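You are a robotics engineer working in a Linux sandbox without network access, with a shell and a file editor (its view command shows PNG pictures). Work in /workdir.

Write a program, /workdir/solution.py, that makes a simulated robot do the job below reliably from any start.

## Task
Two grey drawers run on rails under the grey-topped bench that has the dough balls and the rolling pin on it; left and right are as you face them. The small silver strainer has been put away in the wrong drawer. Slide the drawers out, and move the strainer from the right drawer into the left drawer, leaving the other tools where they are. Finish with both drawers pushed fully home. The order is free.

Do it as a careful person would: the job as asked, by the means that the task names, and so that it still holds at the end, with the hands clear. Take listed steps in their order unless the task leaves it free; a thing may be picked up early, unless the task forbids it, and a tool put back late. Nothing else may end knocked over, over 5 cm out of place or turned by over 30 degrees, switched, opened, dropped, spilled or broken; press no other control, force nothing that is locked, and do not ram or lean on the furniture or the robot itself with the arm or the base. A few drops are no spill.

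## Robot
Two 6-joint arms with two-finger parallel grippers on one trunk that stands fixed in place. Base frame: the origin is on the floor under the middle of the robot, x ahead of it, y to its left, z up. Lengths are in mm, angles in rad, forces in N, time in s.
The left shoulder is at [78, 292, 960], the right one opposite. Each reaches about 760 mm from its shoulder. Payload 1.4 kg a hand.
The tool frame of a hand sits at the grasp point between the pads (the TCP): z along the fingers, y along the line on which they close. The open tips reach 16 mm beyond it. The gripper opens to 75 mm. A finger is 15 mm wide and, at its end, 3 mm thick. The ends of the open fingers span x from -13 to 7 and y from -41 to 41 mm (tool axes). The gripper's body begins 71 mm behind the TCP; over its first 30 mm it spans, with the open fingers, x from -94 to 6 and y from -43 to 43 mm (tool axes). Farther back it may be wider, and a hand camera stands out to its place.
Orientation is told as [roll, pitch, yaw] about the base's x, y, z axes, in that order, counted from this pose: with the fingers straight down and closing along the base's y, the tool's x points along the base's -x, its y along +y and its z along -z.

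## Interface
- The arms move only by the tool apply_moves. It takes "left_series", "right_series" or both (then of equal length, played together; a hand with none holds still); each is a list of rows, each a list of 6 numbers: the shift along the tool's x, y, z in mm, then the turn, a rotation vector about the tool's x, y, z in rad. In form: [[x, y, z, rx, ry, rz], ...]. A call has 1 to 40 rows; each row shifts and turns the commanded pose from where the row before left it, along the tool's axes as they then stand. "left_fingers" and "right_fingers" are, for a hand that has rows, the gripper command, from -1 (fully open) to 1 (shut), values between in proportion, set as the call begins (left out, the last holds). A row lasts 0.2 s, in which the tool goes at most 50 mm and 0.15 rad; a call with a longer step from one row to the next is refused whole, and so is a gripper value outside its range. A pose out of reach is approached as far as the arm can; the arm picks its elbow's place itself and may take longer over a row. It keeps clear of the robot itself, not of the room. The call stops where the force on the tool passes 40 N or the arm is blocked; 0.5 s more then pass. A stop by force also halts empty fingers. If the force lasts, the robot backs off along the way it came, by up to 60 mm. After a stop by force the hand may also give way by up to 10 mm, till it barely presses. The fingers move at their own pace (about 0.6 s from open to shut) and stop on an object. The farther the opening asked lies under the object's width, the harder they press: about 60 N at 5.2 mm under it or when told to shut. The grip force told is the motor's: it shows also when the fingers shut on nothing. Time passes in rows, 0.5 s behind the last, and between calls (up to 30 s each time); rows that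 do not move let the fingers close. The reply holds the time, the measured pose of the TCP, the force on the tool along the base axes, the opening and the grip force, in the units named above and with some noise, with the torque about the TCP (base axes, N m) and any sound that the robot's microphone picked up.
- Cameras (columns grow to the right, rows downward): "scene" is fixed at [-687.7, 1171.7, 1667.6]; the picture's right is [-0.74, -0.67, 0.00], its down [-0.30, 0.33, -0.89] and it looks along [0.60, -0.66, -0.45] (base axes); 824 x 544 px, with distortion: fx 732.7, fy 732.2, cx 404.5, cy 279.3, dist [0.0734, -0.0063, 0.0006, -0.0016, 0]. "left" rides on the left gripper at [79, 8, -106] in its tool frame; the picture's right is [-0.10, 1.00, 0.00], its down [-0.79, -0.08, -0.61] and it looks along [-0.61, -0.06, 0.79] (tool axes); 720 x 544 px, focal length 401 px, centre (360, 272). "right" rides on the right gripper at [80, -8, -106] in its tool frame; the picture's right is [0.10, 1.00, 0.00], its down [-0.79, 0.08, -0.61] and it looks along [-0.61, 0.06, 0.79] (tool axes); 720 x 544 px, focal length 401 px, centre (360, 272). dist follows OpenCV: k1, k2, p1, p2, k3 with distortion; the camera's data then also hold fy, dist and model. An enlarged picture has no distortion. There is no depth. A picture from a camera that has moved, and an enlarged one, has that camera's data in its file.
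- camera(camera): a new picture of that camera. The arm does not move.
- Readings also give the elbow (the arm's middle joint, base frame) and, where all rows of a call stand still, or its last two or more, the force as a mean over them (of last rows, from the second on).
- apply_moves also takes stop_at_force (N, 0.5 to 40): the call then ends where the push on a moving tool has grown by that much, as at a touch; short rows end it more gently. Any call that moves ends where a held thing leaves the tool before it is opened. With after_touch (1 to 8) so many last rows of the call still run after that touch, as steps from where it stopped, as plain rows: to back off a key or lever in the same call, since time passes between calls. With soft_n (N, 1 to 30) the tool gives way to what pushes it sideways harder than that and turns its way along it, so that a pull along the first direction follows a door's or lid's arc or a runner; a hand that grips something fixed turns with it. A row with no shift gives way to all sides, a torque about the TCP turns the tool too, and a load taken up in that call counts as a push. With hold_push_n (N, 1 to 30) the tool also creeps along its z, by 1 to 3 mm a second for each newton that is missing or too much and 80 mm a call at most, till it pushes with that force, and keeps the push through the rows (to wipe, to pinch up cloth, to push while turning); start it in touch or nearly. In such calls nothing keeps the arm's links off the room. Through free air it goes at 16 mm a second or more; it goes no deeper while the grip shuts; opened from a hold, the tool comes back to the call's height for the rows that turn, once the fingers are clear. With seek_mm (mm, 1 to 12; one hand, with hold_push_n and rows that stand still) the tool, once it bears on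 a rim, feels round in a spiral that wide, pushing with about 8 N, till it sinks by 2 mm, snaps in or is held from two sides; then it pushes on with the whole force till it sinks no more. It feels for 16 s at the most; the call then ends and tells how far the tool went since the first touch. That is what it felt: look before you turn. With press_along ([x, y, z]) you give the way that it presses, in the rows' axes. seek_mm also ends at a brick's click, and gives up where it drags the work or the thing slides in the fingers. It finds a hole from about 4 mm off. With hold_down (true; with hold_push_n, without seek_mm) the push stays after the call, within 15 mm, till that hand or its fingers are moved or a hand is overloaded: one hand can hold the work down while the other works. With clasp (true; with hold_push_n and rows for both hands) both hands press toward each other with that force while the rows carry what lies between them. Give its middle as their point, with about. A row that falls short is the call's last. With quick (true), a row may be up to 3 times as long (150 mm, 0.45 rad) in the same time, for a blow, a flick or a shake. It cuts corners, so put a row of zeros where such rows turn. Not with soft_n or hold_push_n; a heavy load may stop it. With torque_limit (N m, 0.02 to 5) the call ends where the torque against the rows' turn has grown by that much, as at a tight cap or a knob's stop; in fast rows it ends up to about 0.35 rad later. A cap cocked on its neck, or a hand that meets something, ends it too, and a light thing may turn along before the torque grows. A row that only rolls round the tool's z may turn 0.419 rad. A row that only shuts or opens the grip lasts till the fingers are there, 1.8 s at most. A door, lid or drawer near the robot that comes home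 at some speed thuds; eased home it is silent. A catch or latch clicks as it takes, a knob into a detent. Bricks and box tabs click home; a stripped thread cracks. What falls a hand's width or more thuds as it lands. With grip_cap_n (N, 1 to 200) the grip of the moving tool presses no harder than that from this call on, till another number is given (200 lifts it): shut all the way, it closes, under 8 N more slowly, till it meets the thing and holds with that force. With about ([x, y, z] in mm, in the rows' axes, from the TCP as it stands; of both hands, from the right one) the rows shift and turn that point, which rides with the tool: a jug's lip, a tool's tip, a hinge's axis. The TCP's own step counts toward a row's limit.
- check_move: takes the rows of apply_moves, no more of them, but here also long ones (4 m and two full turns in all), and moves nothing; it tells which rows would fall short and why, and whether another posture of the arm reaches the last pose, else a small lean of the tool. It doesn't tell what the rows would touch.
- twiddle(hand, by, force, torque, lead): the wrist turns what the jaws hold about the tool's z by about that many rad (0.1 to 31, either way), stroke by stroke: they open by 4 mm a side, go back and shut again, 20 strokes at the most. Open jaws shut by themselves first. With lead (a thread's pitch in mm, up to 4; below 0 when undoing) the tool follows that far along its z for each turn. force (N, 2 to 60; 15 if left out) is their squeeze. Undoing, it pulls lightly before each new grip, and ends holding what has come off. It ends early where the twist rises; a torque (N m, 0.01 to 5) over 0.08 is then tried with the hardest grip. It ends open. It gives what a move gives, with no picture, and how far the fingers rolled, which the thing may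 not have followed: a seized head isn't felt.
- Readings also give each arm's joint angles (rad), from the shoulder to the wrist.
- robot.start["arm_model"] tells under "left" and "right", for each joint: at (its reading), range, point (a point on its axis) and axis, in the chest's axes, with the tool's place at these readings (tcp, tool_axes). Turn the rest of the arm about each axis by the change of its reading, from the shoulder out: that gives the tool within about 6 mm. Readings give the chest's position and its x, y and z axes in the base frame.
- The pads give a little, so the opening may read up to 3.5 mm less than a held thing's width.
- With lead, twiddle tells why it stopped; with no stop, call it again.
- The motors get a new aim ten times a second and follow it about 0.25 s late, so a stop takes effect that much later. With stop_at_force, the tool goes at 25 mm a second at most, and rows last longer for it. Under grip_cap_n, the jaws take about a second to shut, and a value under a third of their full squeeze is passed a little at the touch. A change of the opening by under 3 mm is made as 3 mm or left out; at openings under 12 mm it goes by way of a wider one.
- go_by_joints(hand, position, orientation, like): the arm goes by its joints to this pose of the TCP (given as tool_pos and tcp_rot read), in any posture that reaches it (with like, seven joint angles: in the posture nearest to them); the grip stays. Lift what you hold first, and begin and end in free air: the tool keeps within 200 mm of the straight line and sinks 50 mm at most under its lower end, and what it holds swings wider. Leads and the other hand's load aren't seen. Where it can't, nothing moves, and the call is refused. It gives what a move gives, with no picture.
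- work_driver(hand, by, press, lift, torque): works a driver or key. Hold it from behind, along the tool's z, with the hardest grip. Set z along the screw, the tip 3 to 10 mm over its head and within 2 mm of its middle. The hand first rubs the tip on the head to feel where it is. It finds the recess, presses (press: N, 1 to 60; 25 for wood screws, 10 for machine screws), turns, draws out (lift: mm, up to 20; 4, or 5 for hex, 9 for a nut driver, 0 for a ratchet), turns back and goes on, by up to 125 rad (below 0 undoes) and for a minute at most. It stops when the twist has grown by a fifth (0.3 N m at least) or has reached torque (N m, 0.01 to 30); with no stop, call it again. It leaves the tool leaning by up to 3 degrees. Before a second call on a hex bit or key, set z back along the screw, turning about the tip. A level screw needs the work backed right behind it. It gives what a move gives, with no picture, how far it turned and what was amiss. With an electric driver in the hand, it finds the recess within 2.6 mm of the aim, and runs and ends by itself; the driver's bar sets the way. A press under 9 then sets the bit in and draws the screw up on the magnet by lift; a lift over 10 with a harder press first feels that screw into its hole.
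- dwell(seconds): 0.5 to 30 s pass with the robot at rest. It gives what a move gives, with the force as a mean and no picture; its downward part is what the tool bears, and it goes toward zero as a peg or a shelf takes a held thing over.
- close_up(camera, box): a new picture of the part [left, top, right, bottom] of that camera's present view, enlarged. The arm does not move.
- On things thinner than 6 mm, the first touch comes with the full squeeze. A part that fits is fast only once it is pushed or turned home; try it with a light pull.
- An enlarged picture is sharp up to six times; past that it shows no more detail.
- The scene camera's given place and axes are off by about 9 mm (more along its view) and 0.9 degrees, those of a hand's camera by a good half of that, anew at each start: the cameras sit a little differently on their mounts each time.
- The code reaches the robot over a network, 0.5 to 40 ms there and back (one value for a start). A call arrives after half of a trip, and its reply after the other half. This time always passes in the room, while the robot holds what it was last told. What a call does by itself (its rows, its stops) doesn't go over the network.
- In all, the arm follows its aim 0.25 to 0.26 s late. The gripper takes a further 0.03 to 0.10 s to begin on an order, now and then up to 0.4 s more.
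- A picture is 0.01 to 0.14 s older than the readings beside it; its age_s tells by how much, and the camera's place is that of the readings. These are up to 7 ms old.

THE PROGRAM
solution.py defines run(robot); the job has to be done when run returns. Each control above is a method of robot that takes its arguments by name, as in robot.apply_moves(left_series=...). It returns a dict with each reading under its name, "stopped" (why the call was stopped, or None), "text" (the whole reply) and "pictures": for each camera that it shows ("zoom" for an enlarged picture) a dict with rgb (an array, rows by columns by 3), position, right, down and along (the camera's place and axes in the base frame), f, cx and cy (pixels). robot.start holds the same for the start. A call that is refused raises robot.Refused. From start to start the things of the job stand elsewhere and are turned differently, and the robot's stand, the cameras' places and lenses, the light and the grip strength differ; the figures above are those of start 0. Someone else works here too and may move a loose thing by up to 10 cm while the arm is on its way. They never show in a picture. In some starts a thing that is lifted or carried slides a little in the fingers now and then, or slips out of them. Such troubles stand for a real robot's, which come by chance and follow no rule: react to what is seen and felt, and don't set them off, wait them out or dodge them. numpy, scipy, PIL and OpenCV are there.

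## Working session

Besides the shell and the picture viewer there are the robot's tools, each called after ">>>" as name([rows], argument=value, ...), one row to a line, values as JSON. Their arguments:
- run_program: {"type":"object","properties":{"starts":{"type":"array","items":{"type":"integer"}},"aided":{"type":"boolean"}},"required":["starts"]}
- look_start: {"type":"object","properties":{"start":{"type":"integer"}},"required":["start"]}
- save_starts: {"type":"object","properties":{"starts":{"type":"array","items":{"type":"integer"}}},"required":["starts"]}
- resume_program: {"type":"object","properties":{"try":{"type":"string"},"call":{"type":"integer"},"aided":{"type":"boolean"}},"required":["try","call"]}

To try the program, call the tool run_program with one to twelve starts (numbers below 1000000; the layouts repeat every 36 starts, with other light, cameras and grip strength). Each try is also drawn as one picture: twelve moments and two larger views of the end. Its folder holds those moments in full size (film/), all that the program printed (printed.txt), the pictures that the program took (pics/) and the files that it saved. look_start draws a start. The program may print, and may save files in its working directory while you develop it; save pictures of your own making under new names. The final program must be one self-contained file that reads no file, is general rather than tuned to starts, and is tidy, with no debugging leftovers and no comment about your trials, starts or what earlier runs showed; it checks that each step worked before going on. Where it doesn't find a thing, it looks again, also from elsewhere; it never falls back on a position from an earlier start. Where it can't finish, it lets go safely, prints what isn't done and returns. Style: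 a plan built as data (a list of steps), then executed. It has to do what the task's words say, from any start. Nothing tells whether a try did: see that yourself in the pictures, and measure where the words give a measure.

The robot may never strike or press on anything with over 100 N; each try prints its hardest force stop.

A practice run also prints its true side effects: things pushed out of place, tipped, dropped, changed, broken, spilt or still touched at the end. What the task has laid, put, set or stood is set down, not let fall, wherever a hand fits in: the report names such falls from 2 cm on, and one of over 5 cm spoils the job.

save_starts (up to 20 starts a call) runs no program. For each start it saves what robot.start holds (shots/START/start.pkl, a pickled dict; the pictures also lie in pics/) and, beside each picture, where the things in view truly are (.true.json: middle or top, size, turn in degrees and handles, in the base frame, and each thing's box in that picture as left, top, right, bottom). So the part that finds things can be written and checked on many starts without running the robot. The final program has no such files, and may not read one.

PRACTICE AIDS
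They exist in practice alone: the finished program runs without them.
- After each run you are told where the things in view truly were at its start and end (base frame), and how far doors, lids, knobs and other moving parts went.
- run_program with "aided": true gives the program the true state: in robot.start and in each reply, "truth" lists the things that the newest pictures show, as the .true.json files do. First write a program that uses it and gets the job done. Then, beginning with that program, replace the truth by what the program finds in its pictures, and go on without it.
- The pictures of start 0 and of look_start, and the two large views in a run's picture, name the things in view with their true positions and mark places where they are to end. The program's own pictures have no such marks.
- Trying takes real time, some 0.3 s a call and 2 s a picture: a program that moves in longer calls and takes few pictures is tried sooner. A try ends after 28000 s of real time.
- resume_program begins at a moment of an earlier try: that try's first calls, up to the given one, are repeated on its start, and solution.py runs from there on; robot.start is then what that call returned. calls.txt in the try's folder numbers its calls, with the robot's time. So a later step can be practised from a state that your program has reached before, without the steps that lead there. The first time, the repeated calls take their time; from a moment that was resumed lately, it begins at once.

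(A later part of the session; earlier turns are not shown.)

```bash
cd /workdir/dev && cat g_job.py && cat pl.py t73.py
```

```text
# ---------------------------------------------------------------------------------------------
# The job
# ---------------------------------------------------------------------------------------------

# Where a camera stands and what it aims at, in a drawer's frame, to see all that lies in it.
STANDS = [((0, 0, 1080), (200, 0, FLOOR_Z)), ((20, 110, 1060), (170, 30, FLOOR_Z)),
          ((130, 0, 1080), (260, 0, FLOOR_Z)), ((20, -110, 1060), (170, -30, FLOOR_Z))]
MORE_STANDS = [((90, 130, 1020), (290, -40, FLOOR_Z)), ((70, 0, 1020), (330, 0, FLOOR_Z)),
               ((90, -130, 1020), (290, 40, FLOOR_Z))]

# How high the strainer's rim lies when it is upright or face down on the floor, or on something.
ON_FLOOR = FLOOR_Z + np.array([34, 2])
ANY_HEIGHT = np.r_[ON_FLOOR, FLOOR_Z + np.array([19, 48, 62, 76, 90])]

# Ever wider searches for it: further stands, the rim's heights, and the certainty asked.
SEARCHES = [([], ON_FLOOR, 0.52), ([], ANY_HEIGHT, 0.52), (MORE_STANDS, ANY_HEIGHT, 0.44)]


def bench_from(sightings):
    """The bench's pose in the base frame, if two sightings from well apart agree on it."""
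    for (_, *first), (_, *second) in itertools.combinations(sightings, 2):
        read, true = [second[k][:3, 3] - first[k][:3, 3] for k in (0, 1)]
        rotation = turn(np.arctan2(np.cross(true, read)[2], true[:2] @ read[:2]) * EZ)
        slant = turn_vector(first[0][:3, :3].T @ rotation @ first[1][:3, :3])
        agreed = np.linalg.norm(rotation @ true - read) < 22 and np.linalg.norm(slant) < 0.25
        if agreed and np.linalg.norm(read) > 150:
            middle = first[0][:3, 3] + read / 2 - rotation @ (first[1][:3, 3] + true / 2)
            return pose(rotation, middle * (1, 1, 0))
    return None


class Job:
    """What the robot knows of the drawers, and the things that it can do with them."""

    def __init__(self, robot):
        self.arms = [Arm(robot, hand) for hand in SIDE]
        self.slides, self.doubt = dict(SHUT), dict(SHUT)
        self.active = None  # the arm that is not parked
        self.laid = False  # whether the strainer was last set down in the left drawer as planned
        self.transfers = self.halts = 0  # how often it was reached for, and set down on the way

    def look(self, arm):
        """Takes a picture, and corrects by it where the hand and the drawers are thought to be.
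        Returns its view in the bench frame, or None if it doesn't show enough of the bench."""
        view = arm.take_view()
        tool_turn = square_up(view, (arm.pose @ view.mount)[:3, :3], 10) @ view.mount[:3, :3].T
        likeliest = np.linalg.inv(arm.bench) @ shifted(view.tool, -np.mean(arm.offsets, 0))
        guess = pose(tool_turn, likeliest[:3, 3]) @ view.mount
        doubt = {name: self.doubt[name] + 6 for name in SIDE}
        near, far = [fit_edges(view, guess, self.slides, doubt, reach) for reach in (10, 20)]
        fix = far if far.good * far.share > near.good * (near.share + 0.04) else near
        if not fix.good:
            return None
        arm.learn(view.tool, fix.camera @ np.linalg.inv(view.mount))
        arm.offsets.append(arm.offset)
        for name in SIDE:
            if fix.met[name] >= 25:
                trust = 1.0 if self.doubt[name] > 5 else 0.4
                self.slides[name] += trust * (fix.slides[name] - self.slides[name])
                self.doubt[name] = 0.0
        return replace(view, camera=fix.camera)

    def look_from(self, arm, stand):
        """Looks from this tool pose and, if the bench doesn't show there, from higher up."""
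        self.travel(arm, stand)
        if self.look(arm):
            return True
        higher = shifted(stand, (-20, 0, 50))
        if hand_risk(arm, higher[None], arm.read("opening"), self.slides)[0] > 1:
            return False
        arm.go([higher])
        view = self.look(arm)
        arm.go([stand])
        return view is not None

    def travel(self, arm, goal):
        if self.active is not arm:
            self.park()
        self.active = arm
        arm.take_aim()
        arm.go(plan_travel(arm, goal, self.slides))

    def park(self):
        """Takes the hand that was last at work out of the way."""
        if self.active:
            self.travel(self.active, self.active.as_true(park_reading(self.active.hand)))
        self.active = None

    def note_mishap(self):
        """Has the next plans avoid the hand's present pose, and the next looks doubt the slides."""
        if self.active:
            self.active.mishaps.append(self.active.pose)
        self.doubt = {name: max(doubt, 10.0) for name, doubt in self.doubt.items()}

    def find_drawers(self):
        """Learns where the cameras sit on the hands, and seeks the bench from several places."""
        for arm in self.arms:
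            arm.take_aim()
            raised = shifted(arm.reading, max(980 - arm.reading[2, 3], 0) * EZ)
            arm.go_as_read([raised, home_reading(arm.hand)])
            views = []
            for opening in (0, OPEN):
                arm.set_fingers(opening)
                views.append(arm.take_view())
            arm.mount_error = arm.mount_error + mount_error(views)
        sightings, bench = [], None
        for stand, arm in itertools.product([(0, 250), (35, 200), (-35, 200), (0, 450)], self.arms):
            if bench is None:
                arm.go_as_read([home_reading(arm.hand, *stand)])
                view = arm.take_view()
                fix = find_bench(view)
                if fix.share > 0.68 and min(fix.met["left"], fix.met["right"]) >= 20:
                    sightings.append((arm, view.tool, fix.camera @ np.linalg.inv(view.mount)))
                    bench = bench_from(sightings)
        if bench is None:
            raise Trouble("the two drawers were not seen")
        for arm in self.arms:
            arm.bench, arm.bench_turn = bench, bench[:3, :3]
            arm.go_as_read([park_reading(arm.hand)])
        for arm, reading, true in sightings:
            arm.learn(reading, true)

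    def stroke(self, name, arm, hold, grip, end):
        """Takes hold of a drawer and slides it toward an end. Tells whether it was felt to stop."""
        arm.set_fingers(hold.opening)
        if not self.look_from(arm, backed(hold.tool(name, self.slides, grip), APPROACH)):
            raise Trouble(f"the {name} drawer's {hold.part} was not seen")
        tool, gripped = hold.tool(name, self.slides, grip), False
        try:
            arm.follow([backed(tool, 40), tool])
            gripped = hold.holds(arm.set_fingers(0, grip_cap_n=200))
            if not gripped:
                raise Trouble(f"the {name} drawer's {hold.part} was missed")
            way = -EX if end > max(self.slides[name], 0) else EX
            stopped = arm.drag(way, abs(end - self.slides[name]), to_stop=end == 0)
        finally:
            if gripped:
                self.slides[name] = float(np.clip(hold.point[0] - arm.pose[0, 3], 0, TRAVEL))
                self.doubt[name] = 3.0 if hold.holds(arm.read("opening")) else 50.0
            arm.set_fingers(hold.opening - 6)
            unbent = pose(tool[:3, :3], arm.pose[:3, 3])
            arm.go([unbent, backed(unbent, APPROACH)], CREEP)
        self.look(arm)
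        return stopped

    def slide(self, name, goal):
        """Slides a drawer toward a goal, stroke by stroke. Tells whether it was felt to stop."""
        for _ in range(4):
            plan = plan_stroke(self.arms, name, goal, self.slides)
            if plan is None:
                return False
            if self.stroke(name, *plan):
                return True
        return False

    def slide_out(self, name):
        self.slide(name, free_travel(self.arms[0].bench, name))
        if self.slides[name] < 200:
            raise Trouble(f"the {name} drawer came out only {self.slides[name]:.0f} mm")

    def push_home(self, name):
        if not self.slide(name, 0.0) or self.slides[name] > 7:
            raise Trouble(f"the {name} drawer is not surely home")

    def view_drawer(self, name, stands):
        """Looks into a drawer from these stands, with the hand that reaches them best."""
        origin = drawer_origin(name, self.slides)
        plans = {arm: [plan_view(arm, origin + eye, origin + target, self.slides)
                       for eye, target in stands] for arm in self.arms}
        costs = {arm: sum(cost for cost, _ in plans[arm]) + 0.1 * (arm.hand != name)
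                 for arm in self.arms}
        arm = min(costs, key=costs.get)
        views = []
        for _, goal in plans[arm]:
            self.travel(arm, goal)
            if arm.read("opening") < OPEN - 2:
                arm.set_fingers(OPEN)
            views.append(self.look(arm))
        return [view for view in views if view]

    def survey(self, name):
        views = self.view_drawer(name, STANDS)
        if len(views) < 3:
            views += self.view_drawer(name, MORE_STANDS)
        if len(views) < 3:
            raise Trouble(f"the {name} drawer was not seen well")
        return views

    def spot_strainer(self, views, heights, least):
        """The strainer's pose, if the drawers' views show it with its rim near these heights, and
        with at least this certainty."""
        depths = np.arange(INSIDE_FRONT + 20, INSIDE_BACK - 30, 3)
        places = grid(depths, span(INSIDE_HALF + 10, 3), (0,))
        found = []
        for name, height in itertools.product(views, heights):
            origin = drawer_origin(name, self.slides) + height * EZ
            strainer = find_strainer(views[name], places + origin)
            found.append((certainty(views[name], strainer, self.slides), strainer))
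        best, strainer = max(found, key=lambda option: option[0])
        return strainer if best > least else None

    def search_strainer(self, views):
        """The strainer's pose in either drawer, however it lies, or None. Adds views if need be."""
        for stands, heights, least in SEARCHES:
            for name in SIDE:
                views[name] += self.view_drawer(name, stands)
            strainer = self.spot_strainer(views, heights, least)
            if strainer is not None:
                return strainer
        return None

    def is_put_away(self, strainer):
        """Whether the strainer lies low inside the left drawer. If it fell there or lies on top of
        something, it is taken up and set down again, unless that has been tried time and again."""
        enough = self.transfers > 4
        if strainer is None or not (self.laid or enough):
            return False
        centres = place(strainer, STRAINER_SPHERES[:, :3]) - drawer_origin("left", self.slides)
        top = (centres[:, 2] + STRAINER_SPHERES[:, 3]).max()
        return (centres[:, 0].min() > INSIDE_FRONT - 8
                and np.abs(centres[:, 1]).max() < INSIDE_HALF + 8
                and top < (FRONT_TOP_Z - 4 if enough else RIM_Z - 6))

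    def move_strainer(self):
        """Takes the strainer on, till it is seen to lie well in the left drawer."""
        for _ in range(6):
            views = {"left": self.survey("left")}
            if self.laid and self.is_put_away(self.spot_strainer(views, ON_FLOOR, 0.52)):
                return
            views["right"] = self.survey("right")
            strainer = self.search_strainer(views)
            if self.is_put_away(strainer):
                return
            if strainer is None and self.laid:
                print("The strainer was set down in the left drawer, but can't be made out there.")
                return
            if strainer is None:
                raise Trouble("the strainer was not seen")
            clutter = [Clutter(views[name], name, self.slides, strainer) for name in SIDE]
            if min(len(things.floor_seen) for things in clutter) < 200:
                raise Trouble("too little was seen of the drawers' floors")
            may_halt = self.halts < 2 and strainer[1, 3] < 0
            transfer = plan_next_transfer(self.arms, strainer, self.slides, clutter, may_halt)
            if transfer.cost > COST_LIMIT:
                raise Trouble("the hand has too little room to take the strainer")
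            self.take_over(strainer, transfer)
        raise Trouble("the strainer doesn't lie well")

    def take_over(self, strainer, transfer):
        """Picks the strainer up and sets it down. What the arm should read over its new place is
        learnt first, since the strainer will block the camera's view there."""
        arm, grasp, way_out = transfer.arm, transfer.grasp, transfer.way_out
        self.look_from(arm, transfer.way_in[-1])
        readings = arm.as_read(np.array([transfer.midway, *transfer.way_in]))
        self.look_from(arm, way_out[-1])
        arm.set_fingers(grasp.opening)
        ways_up = [way_out]
        try:
            arm.follow([way_out[2]])
            self.sight_strainer(arm, strainer, grasp, 22)
            self.laid = False
            self.transfers += 1
            arm.follow([way_out[1]])
            self.sight_strainer(arm, strainer, grasp, 14)
            arm.follow([way_out[1], shifted(way_out[0], -grasp.sink * EZ)])
            if not grasp.holds(arm.set_fingers(0, grip_cap_n=40)):
                raise Trouble("the strainer was missed")
            arm.take_aim()
            midway, *way_in = map(arm.as_true, readings)
            ways_up.append(way_in)
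            low = shifted(way_in[0], (arm.pose[2, 3] - way_out[0][2, 3]) * EZ)
            self.carry(arm, grasp, [*way_out[1:], midway, *way_in[:0:-1], low])
            self.laid = transfer.landing[1, 3] > 0
            self.halts += not self.laid
        except Trouble:
            arm.mishaps.append(way_out[0])
            raise
        finally:
            arm.take_aim()
            arm.set_fingers(grasp.release)
            self.laid = self.laid and "thud" not in arm.reply["text"]
            arm.follow(nearest_way_up(ways_up, arm.pose), 20)

    def sight_strainer(self, arm, strainer, grasp, leeway):
        """Checks from close by, unless it is hidden there, that the strainer lies within so many
        mm of where it should, and corrects by it where the hand is thought to be."""
        view = arm.take_view()
        view = replace(view, camera=arm.pose @ view.mount)
        if share_shown([view], strainer, self.slides) < 0.5:
            return
        scales = [view, view.shrunk(2)]
        seen = refind_strainer(scales, strainer)
        shift = ((strainer - seen) @ grasp.tool)[:3, 3]
        twist = turn_vector(seen[:3, :3] @ strainer[:3, :3].T)[2]
        in_place = np.linalg.norm(shift) < leeway and abs(twist) < 0.17
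        if not in_place or certainty(scales, seen, self.slides) < 0.4:
            raise Trouble("the strainer is no longer where it was seen")
        arm.learn(view.tool, shifted(arm.pose, shift))

    def carry(self, arm, grasp, way):
        """Takes the held strainer through these poses, or else back to where it lay."""
        passed, high = [arm.pose], max(corner[2, 3] for corner in way)
        try:
            for corner in way:
                in_drawer = min(corner[2, 3], passed[-1][2, 3]) < high - 30
                arm.follow([corner], 12 if in_drawer else STRIDE)
                if not grasp.holds(arm.read("opening")):
                    raise Trouble("the strainer slipped out")
                passed.append(corner)
        except Trouble:
            if grasp.holds(arm.set_fingers(0)):
                arm.mishaps.append(way[-1])
                arm.follow(passed[::-1])
            raise


@dataclass
class Step:
    """What is to be done, the job's method that does it and checks it, and how often to try."""
    what: str
    action: Callable
    arguments: tuple = ()
    tries: int = 4


PLAN = [
    Step("find the two drawers", Job.find_drawers, tries=2),
    Step("slide the right drawer out", Job.slide_out, ("right",)),
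    Step("slide the left drawer out", Job.slide_out, ("left",)),
    Step("move the strainer into the left drawer", Job.move_strainer, tries=8),
    Step("push the left drawer home", Job.push_home, ("left",)),
    Step("push the right drawer home", Job.push_home, ("right",)),
    Step("take the hands clear", Job.park),
]


def run(robot):
    job = Job(robot)
    for number, step in enumerate(PLAN):
        for _ in range(step.tries):
            try:
                step.action(job, *step.arguments)
                break
            except (Trouble, robot.Refused) as trouble:
                print(f"Trying to {step.what}: {trouble}")
                job.note_mishap()
        else:
            with suppress(Trouble, robot.Refused):
                job.park()
            print("Not done: " + "; ".join(rest.what for rest in PLAN[number:]))
            return
    print("All steps are done.")
exec(open('data.py').read()); exec(open('clean.py').read())
class R: start={}
def load_plan(f):
    d=raw(f); arms=[]
    for a in d['arms']:
        x=Arm(R,a['hand']); x.__dict__.update(a); P=park_reading(x.hand); x.reply={x.hand+'_tcp_rot':[0,0,0],x.hand+'_tool_pos':P[:3,3],x.hand+'_opening':75}; arms.append(x)
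    cl=[]
    for c in d['clutter']:
        x=Clutter.__new__(Clutter); x.__dict__.update(c); cl.append(x)
    return arms,d['strainer'],d['floor'],d['slides'],cl
def yaw(S): return round(float(np.degrees(np.arctan2(S[1,0],S[0,0]))))
def hmap(c):
    h=((c.distance==0)*np.arange(25)*4).max(2)
    return cv2.resize(cv2.applyColorMap((h*4).clip(0,255).astype(np.uint8),cv2.COLORMAP_TURBO)[::-1,::-1],(324,392),interpolation=0)
def load_view(run,n):
    d=raw(f'/workdir/runs/{run}/w{n:03d}.pkl'); d['rgb']=cv2.imdecode(d['rgb'],1)
    v=view_of(d,d['tool'],d['opening'],d['mount_error']); v.rgb=d['rgb']; v.rec=d; v.camera=d.get('camera'); v.slides=d.get('slides'); v.truth={t['name']:t for t in d['truth'] or []}; return v
def draw(im,v,pts,col=(255,255,0),cam=None):
    cv2.polylines(im,[v.pixels(v.camera if cam is None else cam,np.array(pts,float)).round().astype(np.int32)],False,col,1)
from sheet import sheet
def draw_strainer(im,v,S,col):
    draw(im,v,place(S,circle(34,30)),col); draw(im,v,place(S,np.array([(-38,9,0),(-55,6,0),(-135,7.3,0),(-140,0,0),(-135,-7.3,0),(-55,-6,0),(-38,-9,0)])),col)
    draw(im,v,place(S,np.array([(37, 7, 0), (44, 6, 0), (46.5, 0, 0), (44, -6, 0), (37, -7, 0)])),col)
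exec(open('pl.py').read())
for f in ('025_start1064/plan041','025_start1046/plan022','024_start110/plan021'):
    arms,S,_,sl,cl=load_plan('/workdir/runs/'+f+'.pkl')
    t=plan_next_transfer(arms,S,sl,cl,S[1,3]<0); g=t.grasp; L=t.landing
    print(f,'%.2f %s w%2d to %4d %4d %4d'%(t.cost,t.arm.hand[0],g.width,L[0,3],L[1,3],yaw(L)),t.midway[:3,3])
    print([c[:3,3].round() for c in nearest_way_up([t.way_out,t.way_in],t.way_in[0])])
```

```bash
cd /workdir && ls runs/029_start1105 && cat runs/029_start1105/log.txt | cut -c1-220 | tail -70; cat runs/029_start1105/printed.txt | tail
```

```text
calls.txt
film
film.png
log.txt
pics
plan020.pkl
plan032.pkl
plan043.pkl
plan051.pkl
plan059.pkl
plan073.pkl
plan087.pkl
plan101.pkl
plan115.pkl
printed.txt
solution.py
w001.pkl
w002.pkl
w003.pkl
w004.pkl
w005.pkl
w006.pkl
w007.pkl
w008.pkl
w009.pkl
w010.pkl
w011.pkl
w012.pkl
w013.pkl
w014.pkl
w015.pkl
w016.pkl
w017.pkl
w018.pkl
w019.pkl
w020.pkl
w021.pkl
w022.pkl
w023.pkl
w024.pkl
w025.pkl
w026.pkl
w027.pkl
w028.pkl
w029.pkl
w030.pkl
w031.pkl
w032.pkl
w033.pkl
w034.pkl
w035.pkl
w036.pkl
w037.pkl
w038.pkl
w039.pkl
w040.pkl
w041.pkl
w042.pkl
w043.pkl
w044.pkl
w045.pkl
w046.pkl
w047.pkl
w048.pkl
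w049.pkl
w050.pkl
w051.pkl
w052.pkl
w053.pkl
w054.pkl
w055.pkl
w056.pkl
w057.pkl
w058.pkl
w059.pkl
w060.pkl
w061.pkl
w062.pkl
w063.pkl
w064.pkl
w065.pkl
w066.pkl
w067.pkl
w068.pkl
w069.pkl
w070.pkl
w071.pkl
w072.pkl
w073.pkl
w074.pkl
w075.pkl
w076.pkl
w077.pkl
w078.pkl
w079.pkl
w080.pkl
w081.pkl
w082.pkl
w083.pkl
w084.pkl
w085.pkl
w086.pkl
w087.pkl
w088.pkl
w089.pkl
w090.pkl
w091.pkl
w092.pkl
w093.pkl
w094.pkl
w095.pkl
w096.pkl
w097.pkl
w098.pkl
w099.pkl
w100.pkl
w101.pkl
w102.pkl
w103.pkl
w104.pkl
w105.pkl
w106.pkl
w107.pkl
w108.pkl
w109.pkl
w110.pkl
w111.pkl
w112.pkl
w113.pkl
w114.pkl
w115.pkl
  r 1031.4 0 [-351.6 -428.7 1033.9] lag [1.  0.  0.9] [-0.1 -0.2  0.1] F [ 1.3 -0.7  1.7] op 75.0 0.0
  r 1036.0 19 [-254.  -187.7  972.7] lag [-3.1 -0.5 -0.5] [-0.5 -0.1  0.5] F [-7.2 -0.1 -2.5] op 75.0 0.0
LOOK 106 right good [0, 83, 104] 0.83 0.83 corr [-0.5  0.2  0.4] [ 0.6 -0.5 -0.5] off [ 0.7  4.  -4.7] slides [303.5 320.2] [302.2, 317.9] [647.0, -175.0, 720.0] -13.0 3 [694.0, 745.0]
  r 1037.5 0 [-254.1 -187.4  973.2] lag [0.4 0.1 0.1] [-0.  -0.   0.1] F [1.6 1.6 0.7] op 75.0 0.0
  r 1039.2 5 [-244.4 -123.6  954.6] lag [-1.8 -0.8  1.8] [ 0.4 -0.   0.1] F [-4.4 -3.  -0.9] op 75.0 0.0
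LOOK 107 right good [0, 86, 77] 0.80 0.81 corr [ 4.3 -0.3 -2.2] [0.5 0.1 0.4] off [-3.6  4.4 -2.5] slides [303.5 318.7] [302.2, 317.9] [647.0, -175.0, 720.0] -13.0 3 [694.0, 745.0]
  r 1040.7 0 [-240.2 -124.1  952.3] lag [-0.1 -0.1 -0.1] [0.1 0.1 0. ] F [0.7 0.2 0.2] op 75.0 0.0
  r 1042.6 6 [-157.5 -187.5  941.3] lag [-0.6  0.2  1.6] [-0.4 -0.3  0.1] F [-8.9 -0.3 -2. ] op 75.0 0.2
LOOK 108 right good [0, 20, 82] 0.80 0.81 corr [-1.6 -0.4  0.4] [-0.4  0.  -0.2] off [-2.   4.8 -2.9] slides [303.5 318.7] [302.2, 317.9] [647.0, -175.0, 720.0] -13.0 3 [694.0, 745.0]
  r 1044.0 0 [-158.7 -187.7  941.9] lag [0.3 0.3 0.2] [-0.  -0.2 -0. ] F [-0.5  1.  -0.6] op 75.0 0.0
  r 1049.5 24 [-264.9 -354.   951.2] lag [-0.8  1.1 -1.2] [-0.3 -0.3 -0.2] F [-1.   1.8 -0.1] op 75.0 0.0
LOOK 109 right good [9, 104, 122] 0.85 0.85 corr [-5.8  3.3  0.6] [-0.5 -1.5 -0. ] off [ 3.8  1.5 -3.5] slides [303.5 319.5] [302.2, 317.9] [647.0, -175.0, 720.0] -13.0 3 [694.0, 745.0]
STRAINER [102, 103, 104, 105] [ 82.7 192.7 729.8] -141 [13.2 -2.9 55.7] [-0.2  0.1] 0.28 0.37 3.2s
STRAINER [102, 103, 104, 105] [ 17.4  81.5 698.5] 6 [  0.7   0.1 -57.3] [ 0.6 -0.6] 0.26 0.27 2.2s
STRAINER [106, 107, 108, 109] [ 65.  -48.3 730. ] 126 [13.5  0.3 55.7] [ 0. -0.] 0.28 0.31 3.5s
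STRAINER [106, 107, 108, 109] [ 99.6 -41.1 697.3] -2 [ -0.2   0.2 -57.3] [-0.3  0.2] 0.31 0.37 2.2s
STRAINER [102, 103, 104, 105] [ 82.7 192.7 729.8] -141 [13.2 -2.9 55.7] [-0.2  0.1] 0.28 0.37 3.4s
STRAINER [102, 103, 104, 105] [ 17.4  81.5 698.5] 6 [  0.7   0.1 -57.3] [ 0.6 -0.6] 0.26 0.27 2.1s
STRAINER [102, 103, 104, 105] [ 75.1  76.1 707. ] -85 [  3.4  16.2 -54.9] [ 0.1 -0.5] 0.28 0.32 2.6s
STRAINER [102, 103, 104, 105] [ 70.1 197.9 735.7] -133 [16.1 -1.1 55. ] [ 5.7 -0.6] 0.28 0.34 3.3s
STRAINER [102, 103, 104, 105] [-46.8  87.2 744.9] 10 [19.4 -0.8 53.9] [14.9  0.5] 0.26 0.27 3.3s
STRAINER [102, 103, 104, 105] [ 30.7 196.6 765.1] -128 [17.1 -0.4 54.7] [35.1 26.3] 0.28 0.31 3.2s
STRAINER [102, 103, 104, 105] [ 13.6 192.5 776.6] -136 [17.5  0.1 54.6] [46.6 37. ] 0.28 0.30 3.2s
STRAINER [106, 107, 108, 109] [ 65.  -48.3 730. ] 126 [13.5  0.3 55.7] [ 0. -0.] 0.28 0.31 3.2s
STRAINER [106, 107, 108, 109] [ 99.6 -41.1 697.3] -2 [ -0.2   0.2 -57.3] [-0.3  0.2] 0.31 0.37 2.3s
STRAINER [106, 107, 108, 109] [ 83.4 -44.5 707.4] 41 [  3.6 -15.7 -55. ] [ 0.8 -0.4] 0.32 0.32 2.7s
STRAINER [106, 107, 108, 109] [ 56.7 -50.5 735.7] 124 [15.4  0.1 55.2] [5.7 1. ] 0.28 0.30 3.4s
STRAINER [106, 107, 108, 109] [ 65.  -28.2 766.2] 118 [28.5 -0.  49.7] [36.2  0.1] 0.31 0.33 3.3s
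STRAINER [106, 107, 108, 109] [ 65.  -28.3 766.2] 118 [28.5 -0.  49.7] [36.2  0. ] 0.31 0.33 3.3s
STRAINER [106, 107, 108, 109] [ 49.4 -34.7 774.2] 127 [30.4 -4.8 48.4] [44.2  3.1] 0.30 0.31 3.2s
  r 1080.3 0 [-269.3 -351.1  952.2] lag [ 1.4 -0.4  0.4] [ 0.  -0.2 -0. ] F [ 2.4 -0.4  1.8] op 75.0 0.0
  r 1083.4 12 [-356.2 -426.9 1032.1] lag [-0.7  1.9 -1.4] [ 0.2 -0.1  0.8] F [-4.2  4.1 -4.1] op 75.0 0.0
  l 1084.1 0 [-358.5  431.9 1026.9] lag [1.  0.3 0.7] [ 0.2 -0.1 -0.1] F [ 0.2 -0.1  0.5] op 74.8 0.0
  l 1088.0 16 [-136.2  242.6  942.3] lag [-2.5  0.5  4. ] [ 0.1 -0.6  0.3] F [-7.9  1.2 -3. ] op 74.8 0.1
LOOK 110 left good [13, 0, 177] 0.90 0.90 corr [ 3.5 -4.1  1.1] [ 0.  -0.3 -0.2] off [-3.   2.9  1.2] slides [303.5 319.5] [302.2, 317.9] [647.0, -175.0, 720.0] -13.0 3 [694.0, 745.0]
  l 1089.4 0 [-131.9  238.1  943.8] lag [ 0.8 -0.4  0.4] [0.1 0.  0. ] F [1.1 0.9 1.1] op 74.8 0.0
  l 1091.9 9 [-129.8  180.6  940.2] lag [-0.7  0.6  2.4] [-0.5 -0.1 -0.3] F [-8.7  2.2 -2.3] op 74.8 0.0
LOOK 111 left good [0, 0, 167] 0.84 0.84 corr [-2.2  1.5 -0.4] [-0.7  0.4 -0.2] off [-0.8  1.4  1.5] slides [303.5 319.5] [302.2, 317.9] [647.0, -175.0, 720.0] -13.0 3 [694.0, 745.0]
  l 1093.2 0 [-131.4  182.3  941.3] lag [0.6 0.2 1.4] [-0.1 -0.2 -0. ] F [ 3.1 -0.2  1.2] op 74.8 0.1
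  l 1096.3 12 [-143.5  127.2  932.5] lag [ 1.   0.  -4.3] [-0.1  0.6 -0.2] F [-0.6  1.7 -0.7] op 74.8 0.1
LOOK 112 left good [10, 0, 139] 0.85 0.85 corr [-2.   0.1 -2.3] [-0.3  0.4  0.4] off [1.2 1.2 3.8] slides [303.5 319.5] [302.2, 317.9] [647.0, -175.0, 720.0] -13.0 3 [694.0, 745.0]
  l 1098.0 0 [-145.5  127.5  930. ] lag [ 0.1  0.2 -0.2] [-0.  -0.  -0.1] F [ 0.7  0.2 -0.1] op 74.8 0.0
  l 1102.8 20 [-358.1  430.2 1023.8] lag [ 0.3 -1.2 -2.4] [ 0.  -0.2  0.1] F [-0.2 -1.  -0.4] op 74.8 0.1
  r 1103.5 0 [-355.  -427.2 1032.4] lag [ 1.2 -0.3  0.3] [-0.1 -0.2 -0. ] F [ 3.4 -0.7  2.5] op 75.0 0.0
  r 1108.0 19 [-161.4 -128.5  938.5] lag [-0.9 -1.4  1.7] [ 0.3 -0.2  0.1] F [-6.6 -3.4 -2.7] op 75.0 0.1
LOOK 113 right good [0, 18, 98] 0.74 0.74 corr [ 4.7 -3.9 -1.3] [ 1.4 -0.8 -0.3] off [-0.9  5.4 -2.2] slides [303.5 319.5] [302.2, 317.9] [647.0, -175.0, 720.0] -13.0 3 [694.0, 745.0]
  r 1109.4 0 [-156.9 -132.9  937.4] lag [-0.2 -0.4  0.2] [-0.1  0.1 -0. ] F [ 1.  -0.8 -0.7] op 75.0 0.0
  r 1111.5 7 [-159.1 -209.7  923.4] lag [ 1.   1.4 -3.5] [-0.4  0.5 -0.4] F [ 2.3  0.3 -0.8] op 75.0 0.1
LOOK 114 right good [0, 0, 107] 0.84 0.84 corr [-1.3 -0.   2.6] [-0.3  0.1 -0. ] off [ 0.4  5.4 -4.8] slides [303.5 319.5] [302.2, 317.9] [647.0, -175.0, 720.0] -13.0 3 [694.0, 745.0]
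  r 1112.9 0 [-160.9 -209.6  925.7] lag [-0.5  0.1 -0.3] [-0.   0.   0.2] F [ 1.3  0.3 -0.2] op 75.0 0.1
  r 1117.8 21 [-212.1 -341.5  959.5] lag [-1.8  0.1 -0.8] [-0.3  0.   0. ] F [-5.5  2.1 -3.4] op 75.0 0.2
LOOK 115 right good [101, 86, 254] 0.86 0.86 corr [-3.9  1.1 -0.2] [-0.7 -1.3 -0.1] off [ 4.3  4.3 -4.6] slides [304.2 319.9] [302.2, 317.9] [647.0, -175.0, 720.0] -13.0 3 [694.0, 745.0]
STRAINER [102, 103, 104, 105, 110, 111, 112] [ 65.8 287.1 729.2] 5 [13.2  0.1 55.8] [-0.8 -0. ] 0.26 0.29 5.7s
STRAINER [102, 103, 104, 105, 110, 111, 112] [102.6 330.  698.4] -11 [  0.6  -0.2 -57.3] [ 0.6 -0.5] 0.25 0.38 3.8s
STRAINER [102, 103, 104, 105, 110, 111, 112] [ 89.1 309.4 701. ] 22 [  1.5  -1.6 -57.3] [ 2.2 -0.2] 0.24 0.27 4.4s
STRAINER [102, 103, 104, 105, 110, 111, 112] [ 69.7 191.9 737.3] -135 [16.6 -0.7 54.9] [ 7.3 -0.2] 0.27 0.30 5.6s
STRAINER [102, 103, 104, 105, 110, 111, 112] [ 53.5 194.1 748.3] -134 [17.7  0.  54.5] [18.3  8.2] 0.26 0.28 5.7s
STRAINER [102, 103, 104, 105, 110, 111, 112] [ 34.7 181.8 768. ] -128 [17.1 -1.1 54.7] [38.  29.2] 0.26 0.28 5.9s
STRAINER [102, 103, 104, 105, 110, 111, 112] [ 22.  188.8 776.2] -137 [16.  -1.4 55. ] [46.2 40. ] 0.25 0.26 6.3s
STRAINER [106, 107, 108, 109, 113, 114, 115] [  69.3 -183.4  730. ] -13 [13.5  0.5 55.7] [-0.  -0.1] 0.39 0.55 5.5s
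STRAINER [106, 107, 108, 109, 113, 114, 115] [ 97.  -31.1 697.1] 2 [ -0.3  -0.2 -57.3] [-0.6  0.4] 0.31 0.38 3.9s
STRAINER [106, 107, 108, 109, 113, 114, 115] [ 85.1 -38.2 708.1] 128 [  4.5  -1.3 -57.1] [ 7.9 -0.4] 0.27 0.37 4.4s
STRAINER [106, 107, 108, 109, 113, 114, 115] [  64.1 -183.9  733.6] -14 [14.6  0.9 55.4] [3.6 0.8] 0.36 0.51 5.6s
STRAINER [106, 107, 108, 109, 113, 114, 115] [ 70.4 -28.7 758.3] 114 [25.2 -0.8 51.5] [28.3  0.1] 0.29 0.30 5.7s
STRAINER [106, 107, 108, 109, 113, 114, 115] [ 67.1 -28.8 762.3] 115 [26.6 -0.5 50.7] [32.3  0.7] 0.28 0.29 5.6s
STRAINER [106, 107, 108, 109, 113, 114, 115] [ 47.2 -34.9 775.5] 123 [31.3 -3.2 47.9] [45.5  2.3] 0.25 0.26 5.7s
TRANSFER 17.12 right width 14 [-78.    0.    5.7] z [ 5.7  0.  -8.2] out [-85.   0.  40.] to [-99.2 244.  731.9] 10 in [ 0.  0. 70.] 9.4s
  r 1148.5 0 [-214.6 -340.9  960.2] lag [ 1.4 -0.4  0.9] [-0.1 -0.3 -0.1] F [ 1.7 -0.6  1.5] op 75.0 0.0
  r 1151.7 12 [-356.4 -430.3 1033.1] lag [-0.4  1.4 -1.5] [0.5 0.2 0.3] F [ 0.8  0.5 -2.1] op 75.0 0.0
END
Trying to move the strainer into the left drawer: the strainer is no longer where it was seen
Trying to move the strainer into the left drawer: the hand has too little room to take the strainer
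Trying to move the strainer into the left drawer: the hand has too little room to take the strainer
Trying to move the strainer into the left drawer: the hand has too little room to take the strainer
Trying to move the strainer into the left drawer: the hand has too little room to take the strainer
Trying to move the strainer into the left drawer: the hand has too little room to take the strainer
Trying to move the strainer into the left drawer: the hand has too little room to take the strainer
Trying to move the strainer into the left drawer: the hand has too little room to take the strainer
Not done: move the strainer into the left drawer; push the left drawer home; push the right drawer home; take the hands clear
```

```bash
cd /workdir/dev && cat a_base.py | head -150; grep -n "def room_boxes" -A25 c_bench.py; sed -n 1,60p d_strainer.py
```

```text
import itertools
import re
from collections.abc import Callable
from contextlib import suppress
from dataclasses import dataclass, replace
from functools import cache, cached_property

import cv2
import numpy as np
from scipy.ndimage import distance_transform_edt, label, map_coordinates
from scipy.spatial.transform import Rotation

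# ---------------------------------------------------------------------------------------------
# Geometry. Poses are 4 x 4 matrices; lengths are in mm.
# ---------------------------------------------------------------------------------------------

EX, EY, EZ = np.eye(3)
FINGERS_DOWN = np.diag([-1.0, 1.0, -1.0])
STRIDE, CREEP = 30.0, 8.0  # mm a row, in the open and close to things


def turn(vector):
    return Rotation.from_rotvec(vector).as_matrix()


def turn_vector(rotation):
    return Rotation.from_matrix(rotation).as_rotvec()


def about(axis, degrees):
    return turn(axis * np.radians(degrees))


def pose(rotation=np.eye(3), position=(0, 0, 0)):
    result = np.eye(4)
    result[:3, :3], result[:3, 3] = rotation, position
    return result


def poses_of(rotations, positions):
    """Many poses, from rotations and positions whose shapes broadcast."""
    shape = np.broadcast_shapes(rotations.shape[:-2], positions.shape[:-1])
    result = np.tile(np.eye(4), (*shape, 1, 1))
    result[..., :3, :3], result[..., :3, 3] = rotations, positions
    return result


def shifted(poses, shift):
    result = np.array(poses, float)
    result[..., :3, 3] += shift
    return result


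def backed(poses, distance):
    """The tool poses drawn back along the fingers."""
    return shifted(poses, -distance * poses[..., :3, 2])


def place(poses, points):
    """Points given in the frame of one or many poses, in the frame of the poses' parent."""
    return points @ np.swapaxes(poses[..., :3, :3], -1, -2) + poses[..., None, :3, 3]


def unit(vectors):
    return vectors / np.maximum(np.linalg.norm(vectors, axis=-1, keepdims=True), 1e-9)


def grid(*axes):
    return np.stack(np.meshgrid(*axes, indexing="ij"), -1).reshape(-1, len(axes)).astype(float)


def span(reach, step):
    return step * np.arange(-round(reach / step), round(reach / step) + 1)


def between(start, end, step):
    """Evenly spaced poses after start, up to and including end."""
    shift = end[:3, 3] - start[:3, 3]
    twist = turn_vector(start[:3, :3].T @ end[:3, :3])
    count = int(np.ceil(max(np.linalg.norm(shift) / step, np.linalg.norm(twist) / 0.1, 1)))
    return [pose(start[:3, :3] @ turn(twist * share), start[:3, 3] + shift * share)
            for share in np.arange(1, count + 1) / count]


def through(corners, step):
    """Evenly spaced poses from the first corner through all the others."""
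    return [corners[0]] + [one for start, end in zip(corners, corners[1:])
                           if not np.allclose(start, end) for one in between(start, end, step)]


def fit_step(rates, misses, weights, doubt, gone=0.0):
    """The least-squares step that undoes the misses, each unknown being held to its guess."""
    weighted = rates * weights[:, None]
    return -np.linalg.solve(weighted.T @ weighted + np.diag(doubt ** -2.0),
                            weighted.T @ (misses * weights) + gone / doubt ** 2)
39:def room_boxes(slides):
40-    drawers = [np.array(DRAWER_BOXES) + drawer_origin(name, slides) for name in SIDE]
41-    return np.concatenate([BENCH_BOXES, *drawers])
42-
43-
44-def in_sight(points, eye, slides):
45-    """Whether no part of the bench hides each point from the eye."""
46-    boxes = np.delete(room_boxes(slides), 2, axis=0)
47-    sight = (points - eye)[..., None, :] + 1e-9
48-    near, far = (boxes[:, 0] + 2.5 - eye) / sight, (boxes[:, 1] - 2.5 - eye) / sight
49-    enter, leave = np.minimum(near, far).max(-1), np.maximum(near, far).min(-1)
50-    return ~((enter < leave) & (enter < 1) & (leave > 0)).any(-1)
51-
52-
53-def edge_points(eye, slides):
54-    """Points on the edges in sight, their edge's axis, and their drawer's side or zero."""
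55-    parts = [(BENCH_EDGES, np.zeros(3), 0)]
56-    parts += [(DRAWER_EDGES, drawer_origin(name, slides), side) for name, side in SIDE.items()]
57-    rows = []
58-    for edges, origin, owner in parts:
59-        for start, axis, length, aside in edges:
60-            way = np.eye(3)[axis]
61-            points = origin + start + np.arange(5, length, 10)[:, None] * way
62-            points += aside * unit(np.cross(way, points - eye))
63-            rows.append(np.c_[points, np.tile((axis, owner), (len(points), 1))])
64-    rows = np.concatenate(rows)

# ---------------------------------------------------------------------------------------------
# The strainer. Its frame lies in the middle of the rim, with x away from the handle and z out
# of the bowl.
# ---------------------------------------------------------------------------------------------

RIM_RADIUS = 34.0
AT_REST = pose(about(EY, -13.6), (0, 0, FLOOR_Z + 34.2))
OVERTURN = pose(about(EX, 180))
FACE_DOWN = shifted(OVERTURN, (FLOOR_Z + 1.5) * EZ)


def circle(radius, count, height=0.0):
    angles = np.linspace(0, 2 * np.pi, count + 1)
    return np.c_[radius * np.cos(angles), radius * np.sin(angles), np.full(count + 1, height)]


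def wire(corners, count):
    """Samples along a line in the plane of the rim."""
    return samples_along(np.c_[corners, np.zeros(len(corners))], count)


def joined(lines):
    return tuple(np.concatenate(part) for part in zip(*lines))


RIM = samples_along(circle(RIM_RADIUS, 28), 1)
WIRES = joined([*[wire([(-38, 9 * side), (-55, 6 * side)], 3) for side in (1, -1)],
                *[wire([(-55, 6 * side), (-135, 7.3 * side)], 12) for side in (1, -1)],
                wire([(-135, 7.3), (-140, 3), (-140, -3), (-135, -7.3)], 1),
                wire([(37, 7), (44, 6), (46.5, 0), (44, -6), (37, -7)], 1)])
BESIDE_WIRES = joined([wire([(-60, y), (-130, y)], 6) for y in (-13, 0, 13)])
MESH = np.r_[circle(22, 8)[1:], circle(10, 4)[1:]]
BOWL = np.r_[circle(22, 8, -6)[1:], circle(14, 6, -20)[1:]]

# The strainer's body as spheres: centre and radius.
STRAINER_SPHERES = np.array([(*point, 6) for point in circle(30, 12, -3)[1:]]
                            + [(0, 0, -10, 24), (42, 0, 0, 5)]
                            + [(x, y, 0, 1.5) for x in range(-50, -141, -15) for y in (-6, 6)])


def outline_match(views, poses, outline):
    """How well an outline, given as points and directions, shows in these poses."""
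    points, ways = place(poses, outline[0]), outline[1] @ np.swapaxes(poses[..., :3, :3], -1, -2)
    return np.mean([view.line_match(points, ways).mean(-1) for view in views], 0)


def edge_on(views, poses, angle=0.2):
    """The share of the views that look along the strainer's rim, to within about this angle."""
    sights = [unit(poses[..., :3, 3] - view.camera[:3, 3]) for view in views]
    return np.clip(2 - np.abs((sights * poses[..., :3, 2]).sum(-1)) / angle, 0, 1).mean(0)


def mesh_match(views, points):
    return np.mean([sample(view.speckle, view.pixels(view.camera, points)).mean(-1)
                    for view in views], 0)


def strainer_match(views, poses):
    """About one where the pictures show the strainer in this pose, and near zero elsewhere."""
```

View /workdir/runs/029_start1105/film.png

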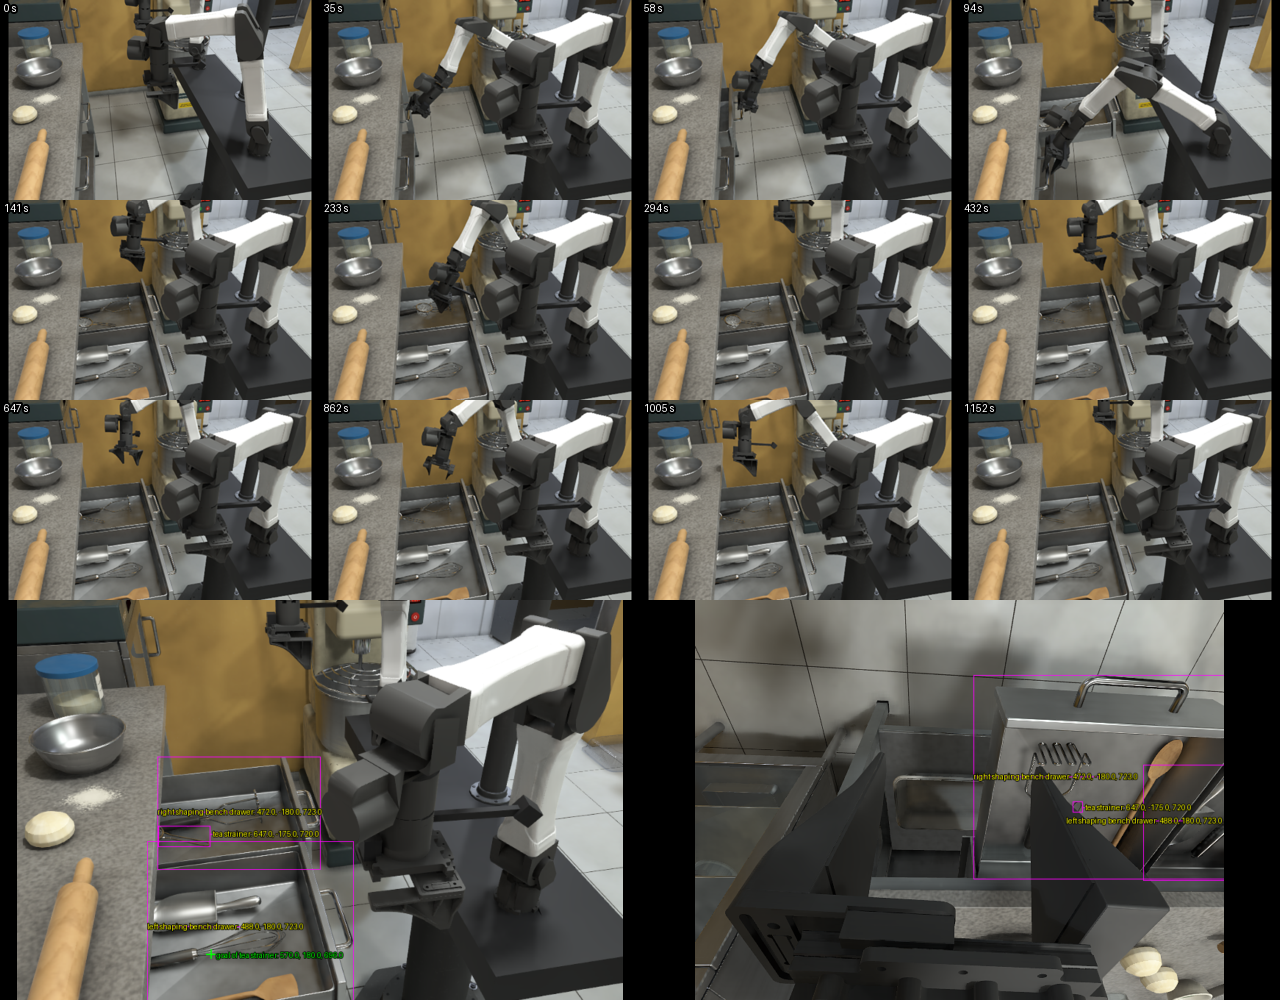

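```bash
cd /workdir/dev && mkdir -p bak10 && cp 0_head.py a_base.py b_view.py c_bench.py d_strainer.py e_arm.py f_plan.py g_job.py z_debug.py bak10/ && sed -n 1,38p c_bench.py && cat z_debug.py | head -120
```

```text
# ---------------------------------------------------------------------------------------------
# The bench. Its frame lies on the floor midway between the two shut handles, with x into the
# bench and y to the left. A drawer's own frame lies under its handle and slides with it.
# ---------------------------------------------------------------------------------------------

SIDE = {"left": 1, "right": -1}
SHUT = {"left": 0.0, "right": 0.0}
DRAWER_Y, TRAVEL = 180.0, 320.0
BAR_Z, BAR_RADIUS = 749.0, 6.0
FLOOR_Z, RIM_Z, FRONT_TOP_Z = 696.0, 776.0, 798.0
INSIDE_FRONT, INSIDE_BACK, INSIDE_HALF = 53.0, 450.0, 170.0
SHADE_X = 45.0  # behind this the bench's top shades an open drawer

# Straight edges: start, axis, length, and how far to one side of it a round bar's outline lies.
BENCH_EDGES = [((13, -450, 880), 1, 900, 0), ((17, -450, 847), 1, 900, 0),
               ((38, -450, 807), 1, 900, 0)]
DRAWER_EDGES = [((37, -177, FRONT_TOP_Z), 1, 354, 0), ((51, -177, FRONT_TOP_Z), 1, 354, 0),
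                ((37, -177, 687.5), 1, 354, 0),
                *[((37, y, 688), 2, 110, 0) for y in (-177, 177)],
                *[((70, y, RIM_Z), 0, 360, 0) for y in (-170.5, 170.5)],
                *[((0, -60, BAR_Z), 1, 120, side * BAR_RADIUS) for side in (-1, 1)],
                *[((10, y, BAR_Z), 0, 26, side * BAR_RADIUS)
                  for y in (-71, 71) for side in (-1, 1)]]

# Solids, as boxes between two corners.
BENCH_BOXES = [((14, -2000, 847), (900, 2000, 880)), ((38, -2000, 807), (900, 2000, 850)),
               ((70, -2000, 880), (900, 2000, 1010))]
DRAWER_BOXES = [((37, -177, 688), (INSIDE_FRONT, 177, FRONT_TOP_Z)),
                ((INSIDE_FRONT, -170, 688), (INSIDE_BACK, 170, FLOOR_Z)),
                ((INSIDE_BACK - 2, -173, 688), (INSIDE_BACK + 5, 173, RIM_Z)),
                *[((INSIDE_FRONT, y - 3, 688), (INSIDE_BACK, y + 3, RIM_Z)) for y in (-170, 170)]]


def drawer_origin(name, slides):
    return np.array([-slides[name], DRAWER_Y * SIDE[name], 0.0])




import pickle, time, traceback
np.set_printoptions(suppress=True, precision=1, linewidth=220)
_LOG=[]; _N=[0]; _JOB=[None]; _LAST={}
def log(*a):
    _LOG.append(' '.join(str(x) for x in a)); open('log.txt','w').write('\n'.join(_LOG)+'\n')
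def _wrap(owner,name,after,before=None):
    old=getattr(owner,name) if not isinstance(owner,dict) else owner[name]
    def new(*a,**k):
        t=time.process_time()
        if before: before(*a,**k)
        try: r=old(*a,**k)
        except Trouble as e: log('TROUBLE in',name,e); raise
        after(r,time.process_time()-t,*a,**k); return r
    if isinstance(owner,dict): owner[name]=new
    else: setattr(owner,name,new)
def _rows(r,t,s,rows,aim,**o):
    e=s.reading; extra=[l for l in s.reply['text'].split('\n') if not l.startswith(('left_','right_','chest','head','clock','stops so')) and 'joints allow' not in l and l.strip()]
    log(' ',s.hand[0],s.reply['clock'],len(rows),s.pose[:3,3],'lag',e[:3,3]-s.aim[:3,3],np.degrees(turn_vector(e[:3,:3]@s.aim[:3,:3].T)),'F',np.array(s.read('wrist_force')),'op',s.read('opening'),s.read('grip_force'),*(['EXTRA',extra] if extra else []))
_wrap(Arm,'run_rows',_rows)
_wrap(Arm,'take_aim',lambda r,t,s:_rows(r,t,s,[],None))
_wrap(Arm,'command',lambda r,t,s,*a,**k: r or log('  SHORT'))
_wrap(Arm,'follow',lambda r,t,s,path,*a,**k: log('  follow miss',s.pose[:3,3]-path[-1][:3,3]))
_wrap(Arm,'drag',lambda r,t,s,*a,**k: log('DRAG',a,k,'stopped',r,s.pose[:3,3]))
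def _truth(v):
    tr={x['name']:x for x in v.rec['truth'] or []}
    return [[tr[n+' shaping bench drawer']['now'] for n in SIDE if n+' shaping bench drawer' in tr],*([tr['tea strainer'][k] for k in('centre','yaw','tilt','foot_top_z')] if 'tea strainer' in tr else [])]
def _take(self):
    r=self.robot.camera(camera=self.hand); p=r['pictures'][self.hand]
    v=view_of(p,self.reading,self.read('opening'),self.mount_error); _N[0]+=1; v.n=_N[0]
    v.rec=dict(p,tool=self.reading,opening=self.read('opening'),mount_error=self.mount_error,hand=self.hand,truth=r.get('truth'),clock=self.reply['clock'],bench=self.bench,guess=self.pose)
    if _JOB[0]: v.rec.update(slides0=dict(_JOB[0].slides),doubt0=dict(_JOB[0].doubt),slides=dict(_JOB[0].slides),camera=self.pose@v.mount)
    _LAST['view']=v; _save(v); return v
def _save(v):
    d=dict(v.rec); d['rgb']=cv2.imencode('.png',d['rgb'])[1]; pickle.dump(d,open('w%03d.pkl'%v.n,'wb'))
Arm.take_view=_take
def _look(r,t,j,arm):
    v=_LAST['view']; fix=_LAST['fix']
    if r: r.n=v.n; v.rec.update(camera=r.camera)
    v.rec.update(slides=dict(j.slides),good=bool(r)); _save(v)
    d=np.linalg.inv(v.rec['guess'])@arm.pose
    log('LOOK',v.n,arm.hand,'good' if r else 'BAD',list(fix.met.values()),'%.2f'%_LAST['near'].share,'%.2f'%fix.share,'corr',arm.pose[:3,3]-v.rec['guess'][:3,3],np.degrees(turn_vector(d[:3,:3])),'off',arm.offset,'slides',np.array(list(j.slides.values())),*_truth(v))
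_wrap(Job,'look',_look)
_wrap(Job,'__init__',lambda r,t,j,*a:_JOB.__setitem__(0,j))
G=globals()
_wrap(G,'fit_edges',lambda f,t,*a:_LAST.update(near=_LAST.get('fix'),fix=f))
_wrap(G,'find_bench',lambda f,t,v:log('FIND',v.n,f.met,'%.2f'%f.share))
_wrap(G,'bench_from',lambda b,t,s:b is not None and log('BENCH',b[:3,3],np.degrees(turn_vector(b[:3,:3]))))
_wrap(G,'mount_error',lambda e,t,v:log('MOUNT',e))
_wrap(G,'plan_stroke',lambda r,t,arms,name,goal,sl:log('STROKE',name,goal,r and (r[0].hand,r[1].part,r[2],float(r[3])),'%.1fs'%t))
def _yaw(S): return round(float(np.degrees(np.arctan2(S[1,0],S[0,0]))))
_wrap(G,'find_strainer',lambda r,t,views,*a:log('STRAINER',[v.n for v in views],r[:3,3],_yaw(r),r[2,:3]*57.3,hover(r),'%.2f %.2f'%(strainer_match(views,r),certainty(views,r,_JOB[0].slides)),'%.1fs'%t))
def _peek(r,t,view,exp):
    v=_LAST['view']; v.rec.update(expected=exp,seen=r); _save(v)
    log('PEEK',v.n,r[:3,3]-exp[:3,3],np.degrees(turn_vector(r[:3,:3]@exp[:3,:3].T)),'%.2f %.2f'%(strainer_match(view,r),certainty(view,r,_JOB[0].slides)),*_truth(v))
_wrap(G,'refind_strainer',_peek)
def _transfer(r,t,arms,strainer,slides,clutter,*a,**k):
    pickle.dump(dict(strainer=strainer,floor=None,slides=dict(slides),clutter=[c.__dict__ for c in clutter],arms=[{k:v for k,v in x.__dict__.items() if k not in('robot','reply')} for x in arms]),open('plan%03d.pkl'%_N[0],'wb'))
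    if r is None: return log('TRANSFER none')
    P=r.way_in[0]@np.linalg.inv(r.grasp.tool)
    log('TRANSFER %.2f'%r.cost,r.arm.hand,'width',r.grasp.width,r.grasp.tool[:3,3],'z',r.grasp.tool[:3,2]*10,'out',r.way_out[2][:3,3]-r.way_out[0][:3,3],'to',P[:3,3],_yaw(P),'in',r.way_in[2][:3,3]-r.way_in[0][:3,3],'%.1fs'%t)
_wrap(G,"plan_next_transfer",_transfer)
def _fingers(r,t,s,opening,**o):
    if _DEEP and (o.get('grip_cap_n')==40 or _LAST.get('held')):
        _LAST['held']=opening==0; v=s.take_view(); log('HAND',v.n,r,*_truth(v))
def _before(s,opening,**o):
    if _DEEP and opening>0 and _LAST.get('held'):
        v=s.take_view(); log('HELD',v.n,s.pose[:3,3],*_truth(v))
_DEEP=False
_wrap(Arm,'set_fingers',_fingers,_before)
_run=run
def run(robot):
    try: _run(robot)
    except Exception: log(traceback.format_exc()); print(traceback.format_exc()[-600:])
    log('END')
_wrap(Job,'sight_strainer',lambda r,t,j,arm,*a:log('  SIGHT',True,arm.pose[:3,3]-_LAST['view'].rec['guess'][:3,3]))
```

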